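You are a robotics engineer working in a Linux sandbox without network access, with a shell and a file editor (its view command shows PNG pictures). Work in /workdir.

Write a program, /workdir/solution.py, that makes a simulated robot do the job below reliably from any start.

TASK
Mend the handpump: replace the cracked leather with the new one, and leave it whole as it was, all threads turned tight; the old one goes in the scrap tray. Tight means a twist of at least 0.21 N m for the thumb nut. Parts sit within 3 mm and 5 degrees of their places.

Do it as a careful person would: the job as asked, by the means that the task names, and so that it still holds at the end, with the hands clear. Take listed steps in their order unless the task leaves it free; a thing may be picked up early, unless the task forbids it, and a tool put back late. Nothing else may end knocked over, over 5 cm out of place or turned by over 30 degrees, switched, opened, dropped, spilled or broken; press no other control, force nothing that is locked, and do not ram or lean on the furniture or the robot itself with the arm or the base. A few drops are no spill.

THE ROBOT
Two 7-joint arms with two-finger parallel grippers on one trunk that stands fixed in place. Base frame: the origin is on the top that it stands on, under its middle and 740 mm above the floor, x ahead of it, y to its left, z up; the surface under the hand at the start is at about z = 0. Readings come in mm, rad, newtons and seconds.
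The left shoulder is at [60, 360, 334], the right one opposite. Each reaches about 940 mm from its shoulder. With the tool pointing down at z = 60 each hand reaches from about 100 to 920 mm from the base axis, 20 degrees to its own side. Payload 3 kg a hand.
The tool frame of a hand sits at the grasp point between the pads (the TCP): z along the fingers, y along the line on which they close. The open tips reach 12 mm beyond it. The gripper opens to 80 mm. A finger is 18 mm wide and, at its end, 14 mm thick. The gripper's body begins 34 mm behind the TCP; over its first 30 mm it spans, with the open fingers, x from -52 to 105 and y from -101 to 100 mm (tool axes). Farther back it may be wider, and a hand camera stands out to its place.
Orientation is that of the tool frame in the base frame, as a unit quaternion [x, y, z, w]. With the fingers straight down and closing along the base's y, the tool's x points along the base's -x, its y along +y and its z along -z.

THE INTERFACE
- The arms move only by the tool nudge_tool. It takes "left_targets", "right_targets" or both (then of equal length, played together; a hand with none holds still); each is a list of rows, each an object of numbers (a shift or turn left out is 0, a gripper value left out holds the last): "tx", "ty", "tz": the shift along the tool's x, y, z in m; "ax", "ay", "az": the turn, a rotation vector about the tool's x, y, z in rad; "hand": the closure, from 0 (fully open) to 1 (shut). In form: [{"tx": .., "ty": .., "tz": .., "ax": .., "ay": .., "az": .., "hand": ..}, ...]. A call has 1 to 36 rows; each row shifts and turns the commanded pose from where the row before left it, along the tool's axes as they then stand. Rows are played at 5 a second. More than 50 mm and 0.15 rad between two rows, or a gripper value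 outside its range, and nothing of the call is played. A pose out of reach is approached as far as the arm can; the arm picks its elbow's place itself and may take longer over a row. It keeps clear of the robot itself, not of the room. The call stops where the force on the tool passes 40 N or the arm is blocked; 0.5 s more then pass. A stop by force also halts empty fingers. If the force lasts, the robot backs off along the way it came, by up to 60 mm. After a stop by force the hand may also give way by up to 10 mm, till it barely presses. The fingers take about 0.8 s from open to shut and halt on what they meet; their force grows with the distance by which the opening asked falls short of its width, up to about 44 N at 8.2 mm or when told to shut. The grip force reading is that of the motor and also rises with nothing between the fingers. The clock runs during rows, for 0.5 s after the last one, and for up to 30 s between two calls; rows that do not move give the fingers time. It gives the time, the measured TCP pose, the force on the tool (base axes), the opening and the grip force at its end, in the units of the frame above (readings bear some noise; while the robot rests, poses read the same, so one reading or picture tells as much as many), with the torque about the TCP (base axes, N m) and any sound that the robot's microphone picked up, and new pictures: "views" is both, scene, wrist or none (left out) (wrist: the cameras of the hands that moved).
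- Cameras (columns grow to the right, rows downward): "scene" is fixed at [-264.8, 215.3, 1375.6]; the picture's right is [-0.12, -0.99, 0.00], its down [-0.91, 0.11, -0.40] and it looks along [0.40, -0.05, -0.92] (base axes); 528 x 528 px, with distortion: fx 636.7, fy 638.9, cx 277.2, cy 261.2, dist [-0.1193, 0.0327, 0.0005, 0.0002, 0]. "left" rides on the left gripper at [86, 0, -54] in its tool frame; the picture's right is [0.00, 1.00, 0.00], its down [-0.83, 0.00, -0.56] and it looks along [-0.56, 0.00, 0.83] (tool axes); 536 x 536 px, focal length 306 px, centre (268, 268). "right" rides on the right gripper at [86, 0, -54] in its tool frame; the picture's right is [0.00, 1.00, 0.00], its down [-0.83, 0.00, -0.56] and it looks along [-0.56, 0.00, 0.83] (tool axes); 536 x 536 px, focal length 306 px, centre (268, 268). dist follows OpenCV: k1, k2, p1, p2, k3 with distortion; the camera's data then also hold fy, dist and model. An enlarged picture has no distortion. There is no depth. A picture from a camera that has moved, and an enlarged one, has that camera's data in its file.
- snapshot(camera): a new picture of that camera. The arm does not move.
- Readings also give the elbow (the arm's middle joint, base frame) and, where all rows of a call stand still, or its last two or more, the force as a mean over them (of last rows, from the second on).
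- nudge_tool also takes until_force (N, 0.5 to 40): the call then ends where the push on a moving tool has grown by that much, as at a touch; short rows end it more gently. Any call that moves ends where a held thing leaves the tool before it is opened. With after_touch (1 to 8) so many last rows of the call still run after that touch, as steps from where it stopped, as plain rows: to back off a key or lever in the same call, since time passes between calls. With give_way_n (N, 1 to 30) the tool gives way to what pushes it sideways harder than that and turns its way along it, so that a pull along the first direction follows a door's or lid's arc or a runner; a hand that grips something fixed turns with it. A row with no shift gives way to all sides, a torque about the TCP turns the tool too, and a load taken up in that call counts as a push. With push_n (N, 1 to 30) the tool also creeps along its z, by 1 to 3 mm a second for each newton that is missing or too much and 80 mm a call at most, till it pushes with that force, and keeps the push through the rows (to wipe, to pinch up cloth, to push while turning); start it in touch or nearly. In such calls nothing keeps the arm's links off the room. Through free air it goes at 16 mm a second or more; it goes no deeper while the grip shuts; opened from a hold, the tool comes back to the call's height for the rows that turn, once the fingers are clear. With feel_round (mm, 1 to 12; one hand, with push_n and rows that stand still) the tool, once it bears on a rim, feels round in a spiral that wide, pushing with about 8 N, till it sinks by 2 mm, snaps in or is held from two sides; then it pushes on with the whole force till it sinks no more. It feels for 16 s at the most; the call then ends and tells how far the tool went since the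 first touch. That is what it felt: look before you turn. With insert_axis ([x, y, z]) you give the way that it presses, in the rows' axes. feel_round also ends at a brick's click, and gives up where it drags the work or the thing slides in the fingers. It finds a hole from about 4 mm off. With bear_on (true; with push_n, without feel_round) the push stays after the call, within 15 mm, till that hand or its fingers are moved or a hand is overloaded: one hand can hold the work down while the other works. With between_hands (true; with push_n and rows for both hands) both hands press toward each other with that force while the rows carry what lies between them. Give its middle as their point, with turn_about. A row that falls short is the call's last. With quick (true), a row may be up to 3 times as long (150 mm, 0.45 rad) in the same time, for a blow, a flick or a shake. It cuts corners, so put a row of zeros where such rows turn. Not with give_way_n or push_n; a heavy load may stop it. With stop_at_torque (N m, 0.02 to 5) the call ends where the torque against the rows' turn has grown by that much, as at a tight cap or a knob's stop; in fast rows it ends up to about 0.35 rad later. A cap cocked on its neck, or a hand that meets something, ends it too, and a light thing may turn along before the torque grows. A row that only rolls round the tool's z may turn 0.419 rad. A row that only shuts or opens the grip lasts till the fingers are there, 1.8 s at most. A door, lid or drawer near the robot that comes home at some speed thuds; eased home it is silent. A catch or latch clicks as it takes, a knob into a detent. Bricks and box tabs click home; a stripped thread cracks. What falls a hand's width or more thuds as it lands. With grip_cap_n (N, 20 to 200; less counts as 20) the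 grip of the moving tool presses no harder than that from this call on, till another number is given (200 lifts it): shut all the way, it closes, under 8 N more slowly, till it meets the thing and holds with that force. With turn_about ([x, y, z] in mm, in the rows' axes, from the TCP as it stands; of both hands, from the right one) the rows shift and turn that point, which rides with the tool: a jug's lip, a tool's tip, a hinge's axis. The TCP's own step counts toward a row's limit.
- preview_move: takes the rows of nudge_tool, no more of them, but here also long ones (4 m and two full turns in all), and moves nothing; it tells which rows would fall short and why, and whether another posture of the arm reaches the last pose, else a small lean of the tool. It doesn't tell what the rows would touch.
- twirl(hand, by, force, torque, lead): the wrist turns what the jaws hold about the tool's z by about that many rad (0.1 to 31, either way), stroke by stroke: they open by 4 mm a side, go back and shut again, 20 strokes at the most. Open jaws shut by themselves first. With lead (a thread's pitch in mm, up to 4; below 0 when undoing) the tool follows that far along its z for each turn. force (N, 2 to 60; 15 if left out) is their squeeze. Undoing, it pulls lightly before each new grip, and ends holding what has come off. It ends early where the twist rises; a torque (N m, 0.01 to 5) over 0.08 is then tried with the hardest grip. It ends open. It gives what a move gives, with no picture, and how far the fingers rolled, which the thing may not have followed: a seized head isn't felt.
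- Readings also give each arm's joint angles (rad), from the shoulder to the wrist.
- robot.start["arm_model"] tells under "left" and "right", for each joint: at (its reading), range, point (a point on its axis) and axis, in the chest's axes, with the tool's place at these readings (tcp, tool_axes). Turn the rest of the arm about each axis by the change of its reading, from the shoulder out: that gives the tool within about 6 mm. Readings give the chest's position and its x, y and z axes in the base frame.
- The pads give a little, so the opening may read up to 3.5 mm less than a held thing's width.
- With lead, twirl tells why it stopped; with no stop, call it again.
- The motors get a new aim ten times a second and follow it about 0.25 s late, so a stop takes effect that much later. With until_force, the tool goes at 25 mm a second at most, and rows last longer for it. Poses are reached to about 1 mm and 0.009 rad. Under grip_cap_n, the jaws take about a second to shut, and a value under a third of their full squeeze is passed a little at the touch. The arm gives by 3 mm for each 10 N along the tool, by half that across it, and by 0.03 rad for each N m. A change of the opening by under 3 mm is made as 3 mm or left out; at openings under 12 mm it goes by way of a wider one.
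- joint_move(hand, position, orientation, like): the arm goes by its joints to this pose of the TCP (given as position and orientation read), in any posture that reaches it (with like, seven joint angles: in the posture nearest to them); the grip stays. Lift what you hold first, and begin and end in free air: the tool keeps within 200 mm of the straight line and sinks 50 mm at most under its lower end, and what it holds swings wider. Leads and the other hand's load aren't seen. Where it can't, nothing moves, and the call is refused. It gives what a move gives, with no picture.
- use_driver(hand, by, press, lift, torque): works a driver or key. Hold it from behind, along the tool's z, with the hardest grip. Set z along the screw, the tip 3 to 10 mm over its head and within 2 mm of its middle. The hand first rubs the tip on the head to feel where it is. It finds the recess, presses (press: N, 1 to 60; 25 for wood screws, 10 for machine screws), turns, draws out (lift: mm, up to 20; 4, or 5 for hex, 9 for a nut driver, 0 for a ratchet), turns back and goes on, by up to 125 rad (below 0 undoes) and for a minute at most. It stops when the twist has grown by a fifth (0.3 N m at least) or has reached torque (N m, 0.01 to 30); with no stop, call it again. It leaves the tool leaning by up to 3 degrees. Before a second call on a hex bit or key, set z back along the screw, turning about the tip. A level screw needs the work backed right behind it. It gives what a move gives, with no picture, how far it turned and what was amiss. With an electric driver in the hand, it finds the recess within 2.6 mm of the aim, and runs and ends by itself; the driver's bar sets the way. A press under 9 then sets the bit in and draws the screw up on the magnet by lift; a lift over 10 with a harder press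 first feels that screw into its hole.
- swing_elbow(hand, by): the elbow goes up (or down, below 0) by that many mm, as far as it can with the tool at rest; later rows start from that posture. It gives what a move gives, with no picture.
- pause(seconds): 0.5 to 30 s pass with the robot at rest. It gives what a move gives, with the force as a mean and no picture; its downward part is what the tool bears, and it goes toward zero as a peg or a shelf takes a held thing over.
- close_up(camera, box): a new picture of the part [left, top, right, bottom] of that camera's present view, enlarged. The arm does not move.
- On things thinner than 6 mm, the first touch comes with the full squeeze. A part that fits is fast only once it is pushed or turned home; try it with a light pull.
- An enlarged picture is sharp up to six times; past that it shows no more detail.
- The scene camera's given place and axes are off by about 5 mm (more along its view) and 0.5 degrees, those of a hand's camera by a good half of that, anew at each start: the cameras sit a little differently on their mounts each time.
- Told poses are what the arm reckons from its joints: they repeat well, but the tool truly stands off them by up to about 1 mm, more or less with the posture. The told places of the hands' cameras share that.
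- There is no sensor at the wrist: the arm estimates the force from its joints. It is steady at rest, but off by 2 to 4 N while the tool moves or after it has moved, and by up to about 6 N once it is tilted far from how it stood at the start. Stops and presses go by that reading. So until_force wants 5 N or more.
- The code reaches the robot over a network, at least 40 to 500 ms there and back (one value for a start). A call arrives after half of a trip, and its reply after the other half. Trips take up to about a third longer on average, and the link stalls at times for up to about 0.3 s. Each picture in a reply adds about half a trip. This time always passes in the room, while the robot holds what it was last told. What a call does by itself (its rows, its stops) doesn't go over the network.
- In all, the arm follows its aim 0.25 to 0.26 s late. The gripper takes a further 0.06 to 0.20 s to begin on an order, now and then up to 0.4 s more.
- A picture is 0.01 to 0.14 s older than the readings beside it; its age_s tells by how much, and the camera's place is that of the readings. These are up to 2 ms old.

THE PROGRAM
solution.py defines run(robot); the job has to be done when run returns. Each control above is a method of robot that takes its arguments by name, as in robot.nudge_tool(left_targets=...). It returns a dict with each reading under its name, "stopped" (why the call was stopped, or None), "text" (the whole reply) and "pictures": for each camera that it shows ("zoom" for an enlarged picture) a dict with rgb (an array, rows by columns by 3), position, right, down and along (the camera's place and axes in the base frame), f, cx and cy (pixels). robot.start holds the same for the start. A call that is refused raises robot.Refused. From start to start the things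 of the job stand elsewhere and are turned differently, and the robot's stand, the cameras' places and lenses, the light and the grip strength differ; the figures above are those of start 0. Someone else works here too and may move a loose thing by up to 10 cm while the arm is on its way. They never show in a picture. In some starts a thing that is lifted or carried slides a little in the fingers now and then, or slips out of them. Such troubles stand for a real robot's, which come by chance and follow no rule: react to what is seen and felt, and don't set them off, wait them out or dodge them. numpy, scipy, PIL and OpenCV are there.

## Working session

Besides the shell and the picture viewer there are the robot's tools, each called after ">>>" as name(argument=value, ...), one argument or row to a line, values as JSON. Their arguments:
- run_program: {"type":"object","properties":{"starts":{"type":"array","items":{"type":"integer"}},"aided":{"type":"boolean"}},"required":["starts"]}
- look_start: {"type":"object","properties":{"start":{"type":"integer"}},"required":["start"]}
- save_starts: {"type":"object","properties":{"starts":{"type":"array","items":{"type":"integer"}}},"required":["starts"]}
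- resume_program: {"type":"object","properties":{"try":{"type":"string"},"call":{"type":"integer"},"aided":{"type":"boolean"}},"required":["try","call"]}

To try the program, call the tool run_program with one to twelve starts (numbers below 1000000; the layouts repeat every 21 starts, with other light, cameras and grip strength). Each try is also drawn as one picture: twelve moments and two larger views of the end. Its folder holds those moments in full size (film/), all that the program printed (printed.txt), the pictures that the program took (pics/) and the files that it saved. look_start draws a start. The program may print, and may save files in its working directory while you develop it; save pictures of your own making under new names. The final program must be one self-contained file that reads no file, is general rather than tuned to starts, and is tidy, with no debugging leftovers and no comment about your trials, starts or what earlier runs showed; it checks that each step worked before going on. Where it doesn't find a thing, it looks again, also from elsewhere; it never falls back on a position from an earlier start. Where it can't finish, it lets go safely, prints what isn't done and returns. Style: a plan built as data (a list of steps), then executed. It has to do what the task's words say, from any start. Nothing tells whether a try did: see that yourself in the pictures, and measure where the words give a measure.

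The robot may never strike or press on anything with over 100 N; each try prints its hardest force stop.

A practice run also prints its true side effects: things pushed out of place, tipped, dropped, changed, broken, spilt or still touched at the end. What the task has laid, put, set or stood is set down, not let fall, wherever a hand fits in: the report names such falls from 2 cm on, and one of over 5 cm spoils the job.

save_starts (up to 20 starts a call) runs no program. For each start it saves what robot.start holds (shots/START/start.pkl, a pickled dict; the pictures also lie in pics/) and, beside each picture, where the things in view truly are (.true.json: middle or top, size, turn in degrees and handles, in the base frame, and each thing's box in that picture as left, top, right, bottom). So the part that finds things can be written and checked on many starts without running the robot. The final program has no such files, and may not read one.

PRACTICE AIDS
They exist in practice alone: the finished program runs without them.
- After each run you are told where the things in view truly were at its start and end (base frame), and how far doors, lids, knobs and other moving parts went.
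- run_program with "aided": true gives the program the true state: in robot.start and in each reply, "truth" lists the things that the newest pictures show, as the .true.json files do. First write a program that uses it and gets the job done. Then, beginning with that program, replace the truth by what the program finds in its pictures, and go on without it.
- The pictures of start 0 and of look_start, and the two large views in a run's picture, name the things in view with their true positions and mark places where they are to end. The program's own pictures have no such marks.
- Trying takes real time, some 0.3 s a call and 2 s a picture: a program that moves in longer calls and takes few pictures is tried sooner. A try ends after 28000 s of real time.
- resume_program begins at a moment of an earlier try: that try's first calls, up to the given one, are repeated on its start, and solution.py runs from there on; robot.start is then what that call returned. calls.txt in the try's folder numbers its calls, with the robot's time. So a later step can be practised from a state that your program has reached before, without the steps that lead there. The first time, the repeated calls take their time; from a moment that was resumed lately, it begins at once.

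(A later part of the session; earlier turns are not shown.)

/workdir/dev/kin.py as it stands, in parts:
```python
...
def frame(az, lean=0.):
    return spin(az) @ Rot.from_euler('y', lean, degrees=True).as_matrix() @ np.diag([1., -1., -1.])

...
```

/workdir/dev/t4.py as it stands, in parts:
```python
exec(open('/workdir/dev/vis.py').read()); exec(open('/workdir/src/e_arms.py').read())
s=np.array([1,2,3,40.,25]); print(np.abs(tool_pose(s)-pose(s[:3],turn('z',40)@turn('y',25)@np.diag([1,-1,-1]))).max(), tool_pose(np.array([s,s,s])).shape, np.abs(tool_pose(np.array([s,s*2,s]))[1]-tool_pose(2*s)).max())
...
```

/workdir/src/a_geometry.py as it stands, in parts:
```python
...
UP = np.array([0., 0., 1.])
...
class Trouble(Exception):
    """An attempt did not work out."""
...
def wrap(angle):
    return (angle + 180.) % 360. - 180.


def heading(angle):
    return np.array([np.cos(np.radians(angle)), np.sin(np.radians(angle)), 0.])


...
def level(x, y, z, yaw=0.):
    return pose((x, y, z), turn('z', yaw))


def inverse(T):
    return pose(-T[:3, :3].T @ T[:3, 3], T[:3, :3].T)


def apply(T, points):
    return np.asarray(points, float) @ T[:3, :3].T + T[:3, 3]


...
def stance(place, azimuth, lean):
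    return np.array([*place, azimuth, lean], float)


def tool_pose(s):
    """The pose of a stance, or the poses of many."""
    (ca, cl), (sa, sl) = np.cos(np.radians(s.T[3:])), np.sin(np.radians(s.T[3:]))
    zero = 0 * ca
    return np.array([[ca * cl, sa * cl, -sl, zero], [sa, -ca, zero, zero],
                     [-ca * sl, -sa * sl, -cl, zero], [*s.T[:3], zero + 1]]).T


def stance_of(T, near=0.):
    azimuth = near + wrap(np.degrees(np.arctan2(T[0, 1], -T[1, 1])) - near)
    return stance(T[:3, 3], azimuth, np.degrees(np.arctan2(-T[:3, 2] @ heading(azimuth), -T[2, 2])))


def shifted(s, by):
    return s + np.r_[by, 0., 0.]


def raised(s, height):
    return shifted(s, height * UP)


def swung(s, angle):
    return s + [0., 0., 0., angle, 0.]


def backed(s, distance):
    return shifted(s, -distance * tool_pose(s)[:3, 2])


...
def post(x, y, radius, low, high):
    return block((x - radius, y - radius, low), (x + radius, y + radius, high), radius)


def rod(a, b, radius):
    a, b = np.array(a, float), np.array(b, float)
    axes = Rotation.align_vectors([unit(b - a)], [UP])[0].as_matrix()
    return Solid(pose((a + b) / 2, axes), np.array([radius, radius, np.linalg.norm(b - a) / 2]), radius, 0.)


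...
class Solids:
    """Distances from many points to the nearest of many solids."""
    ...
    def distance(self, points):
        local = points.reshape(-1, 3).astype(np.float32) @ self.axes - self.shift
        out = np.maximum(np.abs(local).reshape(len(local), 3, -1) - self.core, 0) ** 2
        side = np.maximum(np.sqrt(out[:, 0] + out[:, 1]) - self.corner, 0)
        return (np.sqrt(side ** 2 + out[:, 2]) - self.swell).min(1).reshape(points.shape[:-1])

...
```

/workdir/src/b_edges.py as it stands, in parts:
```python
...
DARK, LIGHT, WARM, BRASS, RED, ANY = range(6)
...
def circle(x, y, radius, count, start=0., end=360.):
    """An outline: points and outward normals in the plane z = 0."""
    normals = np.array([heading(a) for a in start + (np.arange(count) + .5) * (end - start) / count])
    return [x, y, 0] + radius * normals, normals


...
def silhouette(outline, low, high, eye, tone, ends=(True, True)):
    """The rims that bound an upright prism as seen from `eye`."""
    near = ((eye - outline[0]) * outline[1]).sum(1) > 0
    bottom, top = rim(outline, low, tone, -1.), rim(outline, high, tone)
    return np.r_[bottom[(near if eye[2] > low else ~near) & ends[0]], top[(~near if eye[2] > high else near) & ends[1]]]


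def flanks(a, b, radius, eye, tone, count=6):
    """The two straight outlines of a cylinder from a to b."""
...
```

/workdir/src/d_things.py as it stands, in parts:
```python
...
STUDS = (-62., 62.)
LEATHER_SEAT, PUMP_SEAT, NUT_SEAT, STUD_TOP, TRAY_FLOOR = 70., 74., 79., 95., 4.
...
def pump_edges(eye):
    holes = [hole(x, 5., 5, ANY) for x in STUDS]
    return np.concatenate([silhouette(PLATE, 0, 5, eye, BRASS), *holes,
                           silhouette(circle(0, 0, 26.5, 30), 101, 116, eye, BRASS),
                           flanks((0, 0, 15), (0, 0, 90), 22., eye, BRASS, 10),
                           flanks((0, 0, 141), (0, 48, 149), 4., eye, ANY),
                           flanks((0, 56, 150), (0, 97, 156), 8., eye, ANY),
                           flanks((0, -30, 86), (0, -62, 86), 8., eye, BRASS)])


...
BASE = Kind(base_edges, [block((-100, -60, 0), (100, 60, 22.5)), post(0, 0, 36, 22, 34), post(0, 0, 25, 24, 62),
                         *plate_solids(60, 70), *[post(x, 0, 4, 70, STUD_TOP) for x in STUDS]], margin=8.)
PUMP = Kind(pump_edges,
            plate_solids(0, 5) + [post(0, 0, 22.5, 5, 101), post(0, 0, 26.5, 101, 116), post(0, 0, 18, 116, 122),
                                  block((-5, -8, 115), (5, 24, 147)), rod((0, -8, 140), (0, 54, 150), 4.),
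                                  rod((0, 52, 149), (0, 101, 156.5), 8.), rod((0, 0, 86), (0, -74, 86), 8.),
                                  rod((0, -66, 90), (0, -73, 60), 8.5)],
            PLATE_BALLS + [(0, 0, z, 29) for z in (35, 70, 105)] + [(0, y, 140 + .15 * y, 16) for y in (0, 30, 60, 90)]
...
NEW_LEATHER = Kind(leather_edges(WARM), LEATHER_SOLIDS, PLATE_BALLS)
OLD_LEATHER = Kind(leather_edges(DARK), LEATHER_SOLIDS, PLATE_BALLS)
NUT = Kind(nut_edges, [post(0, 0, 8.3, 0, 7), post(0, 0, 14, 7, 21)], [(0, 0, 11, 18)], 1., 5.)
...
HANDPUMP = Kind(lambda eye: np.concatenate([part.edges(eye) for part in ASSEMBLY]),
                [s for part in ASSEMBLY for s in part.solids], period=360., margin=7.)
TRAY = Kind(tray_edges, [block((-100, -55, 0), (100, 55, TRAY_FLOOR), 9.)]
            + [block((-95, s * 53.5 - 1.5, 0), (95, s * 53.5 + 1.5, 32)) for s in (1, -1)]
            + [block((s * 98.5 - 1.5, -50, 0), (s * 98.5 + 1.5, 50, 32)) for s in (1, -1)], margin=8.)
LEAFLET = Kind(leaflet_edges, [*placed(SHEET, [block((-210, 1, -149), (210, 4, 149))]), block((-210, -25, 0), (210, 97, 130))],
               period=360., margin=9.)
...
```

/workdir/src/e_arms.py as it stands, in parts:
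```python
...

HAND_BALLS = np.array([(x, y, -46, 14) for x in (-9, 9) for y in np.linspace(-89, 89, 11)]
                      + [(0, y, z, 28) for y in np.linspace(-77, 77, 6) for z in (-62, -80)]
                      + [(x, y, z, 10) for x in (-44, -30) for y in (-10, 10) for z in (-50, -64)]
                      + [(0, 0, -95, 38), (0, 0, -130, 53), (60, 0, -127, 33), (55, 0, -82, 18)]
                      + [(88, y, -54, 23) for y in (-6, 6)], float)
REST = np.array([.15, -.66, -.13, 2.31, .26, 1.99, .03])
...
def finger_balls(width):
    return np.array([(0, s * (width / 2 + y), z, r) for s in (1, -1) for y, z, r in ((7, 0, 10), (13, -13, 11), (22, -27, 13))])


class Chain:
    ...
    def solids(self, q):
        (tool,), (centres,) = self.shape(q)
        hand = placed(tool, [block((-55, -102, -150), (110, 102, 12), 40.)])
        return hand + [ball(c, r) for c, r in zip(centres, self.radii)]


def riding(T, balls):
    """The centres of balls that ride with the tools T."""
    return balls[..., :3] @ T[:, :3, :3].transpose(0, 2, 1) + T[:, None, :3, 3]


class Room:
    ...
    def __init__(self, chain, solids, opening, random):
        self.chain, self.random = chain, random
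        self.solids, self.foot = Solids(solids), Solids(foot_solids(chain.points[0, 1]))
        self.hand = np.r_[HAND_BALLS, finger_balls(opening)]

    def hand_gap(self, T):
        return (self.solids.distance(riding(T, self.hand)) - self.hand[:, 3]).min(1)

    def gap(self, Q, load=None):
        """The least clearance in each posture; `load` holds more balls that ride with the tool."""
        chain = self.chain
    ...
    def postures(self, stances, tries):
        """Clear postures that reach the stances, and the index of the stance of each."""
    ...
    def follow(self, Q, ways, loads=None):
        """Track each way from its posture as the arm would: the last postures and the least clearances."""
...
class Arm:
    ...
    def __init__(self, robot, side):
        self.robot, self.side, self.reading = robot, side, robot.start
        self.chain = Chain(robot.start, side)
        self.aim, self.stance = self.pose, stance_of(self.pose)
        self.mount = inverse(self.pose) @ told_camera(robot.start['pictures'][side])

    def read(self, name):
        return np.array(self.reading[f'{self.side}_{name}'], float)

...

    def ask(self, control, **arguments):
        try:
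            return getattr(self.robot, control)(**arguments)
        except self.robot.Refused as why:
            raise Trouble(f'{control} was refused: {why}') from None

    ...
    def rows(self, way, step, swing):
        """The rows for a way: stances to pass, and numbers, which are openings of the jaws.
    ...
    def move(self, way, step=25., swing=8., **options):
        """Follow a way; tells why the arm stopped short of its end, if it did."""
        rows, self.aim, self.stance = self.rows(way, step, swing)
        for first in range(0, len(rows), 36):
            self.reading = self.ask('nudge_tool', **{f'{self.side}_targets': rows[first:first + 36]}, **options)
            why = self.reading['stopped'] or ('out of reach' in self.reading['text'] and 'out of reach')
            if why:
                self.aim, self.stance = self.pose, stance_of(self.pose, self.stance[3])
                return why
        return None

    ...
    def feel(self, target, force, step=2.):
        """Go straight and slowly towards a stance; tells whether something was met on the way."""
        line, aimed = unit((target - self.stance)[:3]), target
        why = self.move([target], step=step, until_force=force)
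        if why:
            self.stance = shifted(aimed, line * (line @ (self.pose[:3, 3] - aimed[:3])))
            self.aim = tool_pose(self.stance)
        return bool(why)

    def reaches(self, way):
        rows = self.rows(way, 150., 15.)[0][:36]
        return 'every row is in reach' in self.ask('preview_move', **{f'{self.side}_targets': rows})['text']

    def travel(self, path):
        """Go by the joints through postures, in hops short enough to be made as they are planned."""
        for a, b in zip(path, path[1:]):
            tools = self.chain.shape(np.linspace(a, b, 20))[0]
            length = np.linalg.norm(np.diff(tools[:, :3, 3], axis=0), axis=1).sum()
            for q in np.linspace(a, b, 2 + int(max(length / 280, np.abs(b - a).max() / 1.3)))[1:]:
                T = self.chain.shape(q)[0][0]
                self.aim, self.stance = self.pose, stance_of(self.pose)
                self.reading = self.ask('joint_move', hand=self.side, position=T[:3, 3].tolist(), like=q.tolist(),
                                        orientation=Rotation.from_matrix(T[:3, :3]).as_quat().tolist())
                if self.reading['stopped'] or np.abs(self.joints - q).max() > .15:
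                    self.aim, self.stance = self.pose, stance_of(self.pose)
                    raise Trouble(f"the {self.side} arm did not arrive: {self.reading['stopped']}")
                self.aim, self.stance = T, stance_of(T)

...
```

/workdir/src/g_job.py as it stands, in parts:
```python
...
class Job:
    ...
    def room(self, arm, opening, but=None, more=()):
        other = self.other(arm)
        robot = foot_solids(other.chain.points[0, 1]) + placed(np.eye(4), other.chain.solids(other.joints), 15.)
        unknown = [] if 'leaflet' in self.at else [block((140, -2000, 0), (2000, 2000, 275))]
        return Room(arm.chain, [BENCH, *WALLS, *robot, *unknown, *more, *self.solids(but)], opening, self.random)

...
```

```bash
cd /workdir && cp -r src dev/src_v1 && python3 - <<'EOF'
import re
def sub(path, pairs):
    s=open(path).read()
    for a,b in pairs:
        assert s.count(a)==1,(path,a,s.count(a))
        s=s.replace(a,b)
    open(path,'w').write(s)
sub('src/d_things.py',[
("silhouette(circle(0, 0, 26.5, 30), 101, 116, eye, BRASS)","silhouette(circle(0, 0, 25.7, 30), 101, 115.5, eye, BRASS)"),
("flanks((0, 0, 141), (0, 48, 149), 4., eye, ANY)","flanks((0, 0, 143.7), (0, 48, 148.5), 3.8, eye, ANY)"),
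("flanks((0, 56, 150), (0, 97, 156), 8., eye, ANY)","flanks((0, 56, 149.3), (0, 97, 153.4), 7.6, eye, ANY)"),
("flanks((0, -30, 86), (0, -62, 86), 8., eye, BRASS)","flanks((0, -30, 86), (0, -62, 88), 7.5, eye, BRASS)"),
("post(0, 0, 26.5, 101, 116)","post(0, 0, 25.7, 101, 115.5)"),
("rod((0, -8, 140), (0, 54, 150), 4.)","rod((0, -8, 143), (0, 54, 149), 4.)"),
("rod((0, 52, 149), (0, 101, 156.5), 8.), rod((0, 0, 86), (0, -74, 86), 8.)","rod((0, 52, 149), (0, 101, 154), 8.), rod((0, 0, 85), (0, -74, 89), 8.)"),
])
sub('src/e_arms.py',[
("[(x, y, -46, 14) for x in (-9, 9) for y","[(x, y, -46, 14) for x in (-10, 12) for y"),
("""    return np.array([(0, s * (width / 2 + y), z, r) for s in (1, -1) for y, z, r in ((7, 0, 10), (13, -13, 11), (22, -27, 13))])""",
"""    finger = (3, 7, 6, 7), (-3, 7, 6, 7), (0, 9, -3, 10), (0, 13, -13, 11), (0, 22, -27, 13)
    return np.array([(x, s * (width / 2 + y), z, r) for s in (1, -1) for x, y, z, r in finger])"""),
("""        self.hand = np.r_[HAND_BALLS, finger_balls(opening)]

    def hand_gap(self, T):
        return (self.solids.distance(riding(T, self.hand)) - self.hand[:, 3]).min(1)
""","""        self.hand = np.r_[HAND_BALLS, finger_balls(opening)]

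    def hand_gap(self, T):
        \"\"\"The hand's clearance; the pads have to come close to things, so theirs counts fourfold.\"\"\"
        gaps = self.solids.distance(riding(T, self.hand)) - self.hand[:, 3]
        return (gaps * np.where(self.hand[:, 2] > -5, 4, 1)).min(1)
"""),
("rows = self.rows(way, 150., 15.)[0][:36]","rows = self.rows(way, 200., 30.)[0][:36]"),
("""    def ask(self, control""","""    def forget_aim(self):
        self.aim, self.stance = self.pose, stance_of(self.pose, self.stance[3])

    def ask(self, control"""),
("""                self.aim, self.stance = self.pose, stance_of(self.pose, self.stance[3])
                return why""","""                self.forget_aim()
                return why"""),
("""                self.aim, self.stance = self.pose, stance_of(self.pose)
                self.reading = self.ask('joint_move'""","""                self.reading = self.ask('joint_move'"""),
("""                    self.aim, self.stance = self.pose, stance_of(self.pose)
                    raise""","""                    self.forget_aim()
                    raise"""),
("""        why = self.move([target], step=step, until_force=force)
        if why:
            self.stance""","""        why = self.move([target], step=step, until_force=force)
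        if why and ('force' not in why or 'left the tool' in why):
            raise Trouble(f'the {self.side} arm stopped: {why}')
        if why:
            self.stance"""),
])
EOF
cat > src/f_routes.py <<'EOF'


# ------------------------------------------------------------------------------------------ routes

# How a thing is held: the TCP's height over its bottom, its width there, the jaws' opening on the
# way in, the lift that frees it from the studs, and its grips (azimuth, lean, half a stroke, cost).
# The hand is too wide to stand upright beside the barrel, so it leans away from the pump at a nut.
# A leather slides best on the studs when the jaws close across it.
Hold = namedtuple('Hold', 'height width opening rise grips')
NUT_HOLD = Hold(17.5, 27., 40., 21., [(a, 25, half, 150 / half + abs(a) / 200)
                                      for a in range(-40, 41, 5) for half in (50, 45, 40, 34, 27)])
LEATHER_HOLD = Hold(18.3, 20.5, 44., 42., [(a, lean, 0, 3 * abs(np.sin(np.radians(a))) + abs(lean) / 15)
                                           for a in range(0, 360, 15) for lean in (0, -12, 12)])
PUMP_HOLD = Hold(109., 52., 76., 42., [(a, lean, 0, cost) for a in range(0, 360, 15)
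                                       for lean, cost in ((-55, 0), (-65, .3), (-48, .3), (55, 1), (65, 1.3))])

THINGS = {'handpump': (HANDPUMP, None), 'base': (BASE, None), 'tray': (TRAY, None), 'leaflet': (LEAFLET, None),
          'pump': (PUMP, PUMP_HOLD), 'right nut': (NUT, NUT_HOLD), 'left nut': (NUT, NUT_HOLD),
          'cracked leather': (OLD_LEATHER, LEATHER_HOLD), 'new leather': (NEW_LEATHER, LEATHER_HOLD)}
SEATS = {'pump': level(0, 0, PUMP_SEAT), 'right nut': level(STUDS[1], 0, NUT_SEAT), 'left nut': level(STUDS[0], 0, NUT_SEAT, 180),
         'cracked leather': level(0, 0, LEATHER_SEAT), 'new leather': level(0, 0, LEATHER_SEAT)}
GATE = 70.

# One end of a route: the thing's pose there, the arm's posture at the gate, and the hand's stances:
# at the gate with open jaws, gripping, with the thing lifted clear, and at carrying height.
End = namedtuple('End', 'pose posture gate grip lifted over')
Route = namedtuple('Route', 'cost arm half near far')


def grip_stance(T, hold, grip):
    """The stance for a grip on a thing at T; None if the jaws would not close level."""
    tool = T @ tool_pose(stance(hold.height * UP, *grip[:2]))
    return stance_of(tool) if abs(tool[2, 1]) < .14 else None


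def stance_for(T, held, azimuth):
    """The stance that brings a thing to T if it has the pose `held` in the tool's frame."""
    s = stance_of(T @ inverse(held), azimuth)
    return shifted(s, T[:3, 3] - (tool_pose(s) @ held)[:3, 3])


def tightness(gap):
    return np.maximum(0, 1 - gap / 12) ** 2


def takings(room, room_with_thing, hold, T, variety):
    """The ways to grip a thing at T, turn it and lift it: (cost, grip, first posture, last posture)."""
    grips, ways = [], []
    for grip in hold.grips:
        s = grip_stance(T, hold, grip)
        if s is not None:
            low, high = swung(s, -grip[2]), swung(s, grip[2])
            grips.append((*grip[:3], grip[3] + variety * room.random.random()))
            ways.append([backed(s, GATE), s, low, high, *[raised(t, hold.rise) for t in (high, low, s)]])
    grips, ways = np.array(grips), np.array(ways)
    fits = np.all([room_with_thing.hand_gap(tool_pose(ways[:, k])) > 0 for k in range(4)], 0) if len(ways) else []
    if not any(fits):
        return []
    grips, ways = grips[fits], ways[fits]
    first, index = room_with_thing.postures(ways[:, 0], max(10, 900 // len(ways)))
    last, gap = room_with_thing.follow(first, ways[index, :4])
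    first, last, index, gap = (a[gap > 0] for a in (first, last, index, gap))
    last, lift_gap = room.follow(last, ways[index, 3:])
    cost = grips[index, 3] + tightness(np.minimum(gap, lift_gap)) + .05 * np.linalg.norm(first - REST, axis=1)
    return [(cost[i], grips[index[i]], first[i], last[i]) for i in np.argsort(cost) if lift_gap[i] > 0]


def best_route(arm, room, taken, name, near, fars):
    """The cheapest of a sample of routes from a taking at `near` to one of `fars` (pose, cost)."""
    kind, hold = THINGS[name]
    drafts = []
    for _ in range(2000 if taken and fars else 0):
        cost, grip, first, last = taken[int(len(taken) * room.random.random() ** 2.5)]
        far, far_cost = fars[int(len(fars) * room.random.random() ** 2)]
        a, b = grip_stance(near, hold, grip), grip_stance(far, hold, grip)
        if a is None or b is None:
            continue
        b[3] = a[3] + wrap(b[3] - a[3]) - 360 * np.sign(wrap(b[3] - a[3])) * (room.random.random() < .2)
        lifted, extra = raised(a, hold.rise), room.random.choice([0, 0, 35, 70, 130])
        leave = shifted(lifted, extra * UP + (kind is NUT) * (35 * heading(a[3]) + 15 * UP))
        arrive = raised(b, room.random.choice([45, 75, max(45, leave[2] - b[2])]))
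        cost += far_cost + abs(b[3] - a[3]) / 200 + (extra + arrive[2] - b[2]) / 200 + .3 * room.random.random()
        drafts.append((cost, grip, first, last, far, [backed(a, GATE), a, lifted, leave, arrive, b, backed(b, GATE)]))
    drafts.sort(key=lambda draft: draft[0])
    for batch in filter(None, (drafts[:100], drafts[100:350], drafts[350:800], drafts[800:1400], drafts[1400:])):
        costs, grips, firsts, Q, poses, ways = (np.array(part) for part in zip(*batch))
        balls = np.array(kind.balls, float)
        loads = np.array([np.c_[apply(inverse(tool_pose(way[1])) @ near, balls[:, :3]), balls[:, 3]] for way in ways])
        live = np.flatnonzero(np.all([room.hand_gap(tool_pose(ways[:, k])) > 0 for k in (3, 4, 5, 6)], 0))
        gaps = np.full(len(batch), 50.)
        for legs, loaded in ((slice(2, 4), False), (slice(3, 5), True), (slice(4, 7), False)):
            Q[live], gap = room.follow(Q[live], ways[live, legs], loads[live] if loaded else None)
            gaps[live], live = np.minimum(gaps[live], gap), live[gap > 0]
        if len(live):
            i = live[(costs + tightness(gaps))[live].argmin()]
            way = ways[i]
            return Route(costs[i] + tightness(gaps[i]), arm, grips[i, 2], End(near, firsts[i], *way[:4]),
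                         End(poses[i], Q[i], way[6], way[5], raised(way[5], 33), way[4]))
    return None


def free_spots(kind, solids, origin):
    """Poses (with costs, the cheapest first) in which a thing can stand on the bench."""
    poses = np.array([level(x, y, 0, yaw) for x in range(90, 480, 30) for y in range(-420, 421, 30) for yaw in range(0, 360, 30)])
    balls = np.array(kind.balls + [(0, 0, 110, 30)], float)
    free = (Solids(solids).distance(riding(poses, balls)) - balls[:, 3]).min(1)
    wanted = 55 if kind is NUT else 80
    cost = np.linalg.norm(poses[:, :2, 3] - origin[:2, 3], axis=1) / 250 + np.maximum(wanted - free, 0) / 20
    return [(poses[i], cost[i]) for i in np.argsort(cost) if free[i] > 15][:1500]
EOF
grep -h "stopped in" runs/*/log.txt | sed 's/.*stopped in row [0-9]* ([a-z]* hand): //' | cut -c1-120 | sort | uniq -c
```

```text
     11 the force on the tool changed by as much as was asked; the commanded pose now lies on the row's line, as far along as th
      6 the held thing left the tool; the commanded pose is now the measured one
      3 the held thing left the tool; the commanded pose is now the measured one']
```

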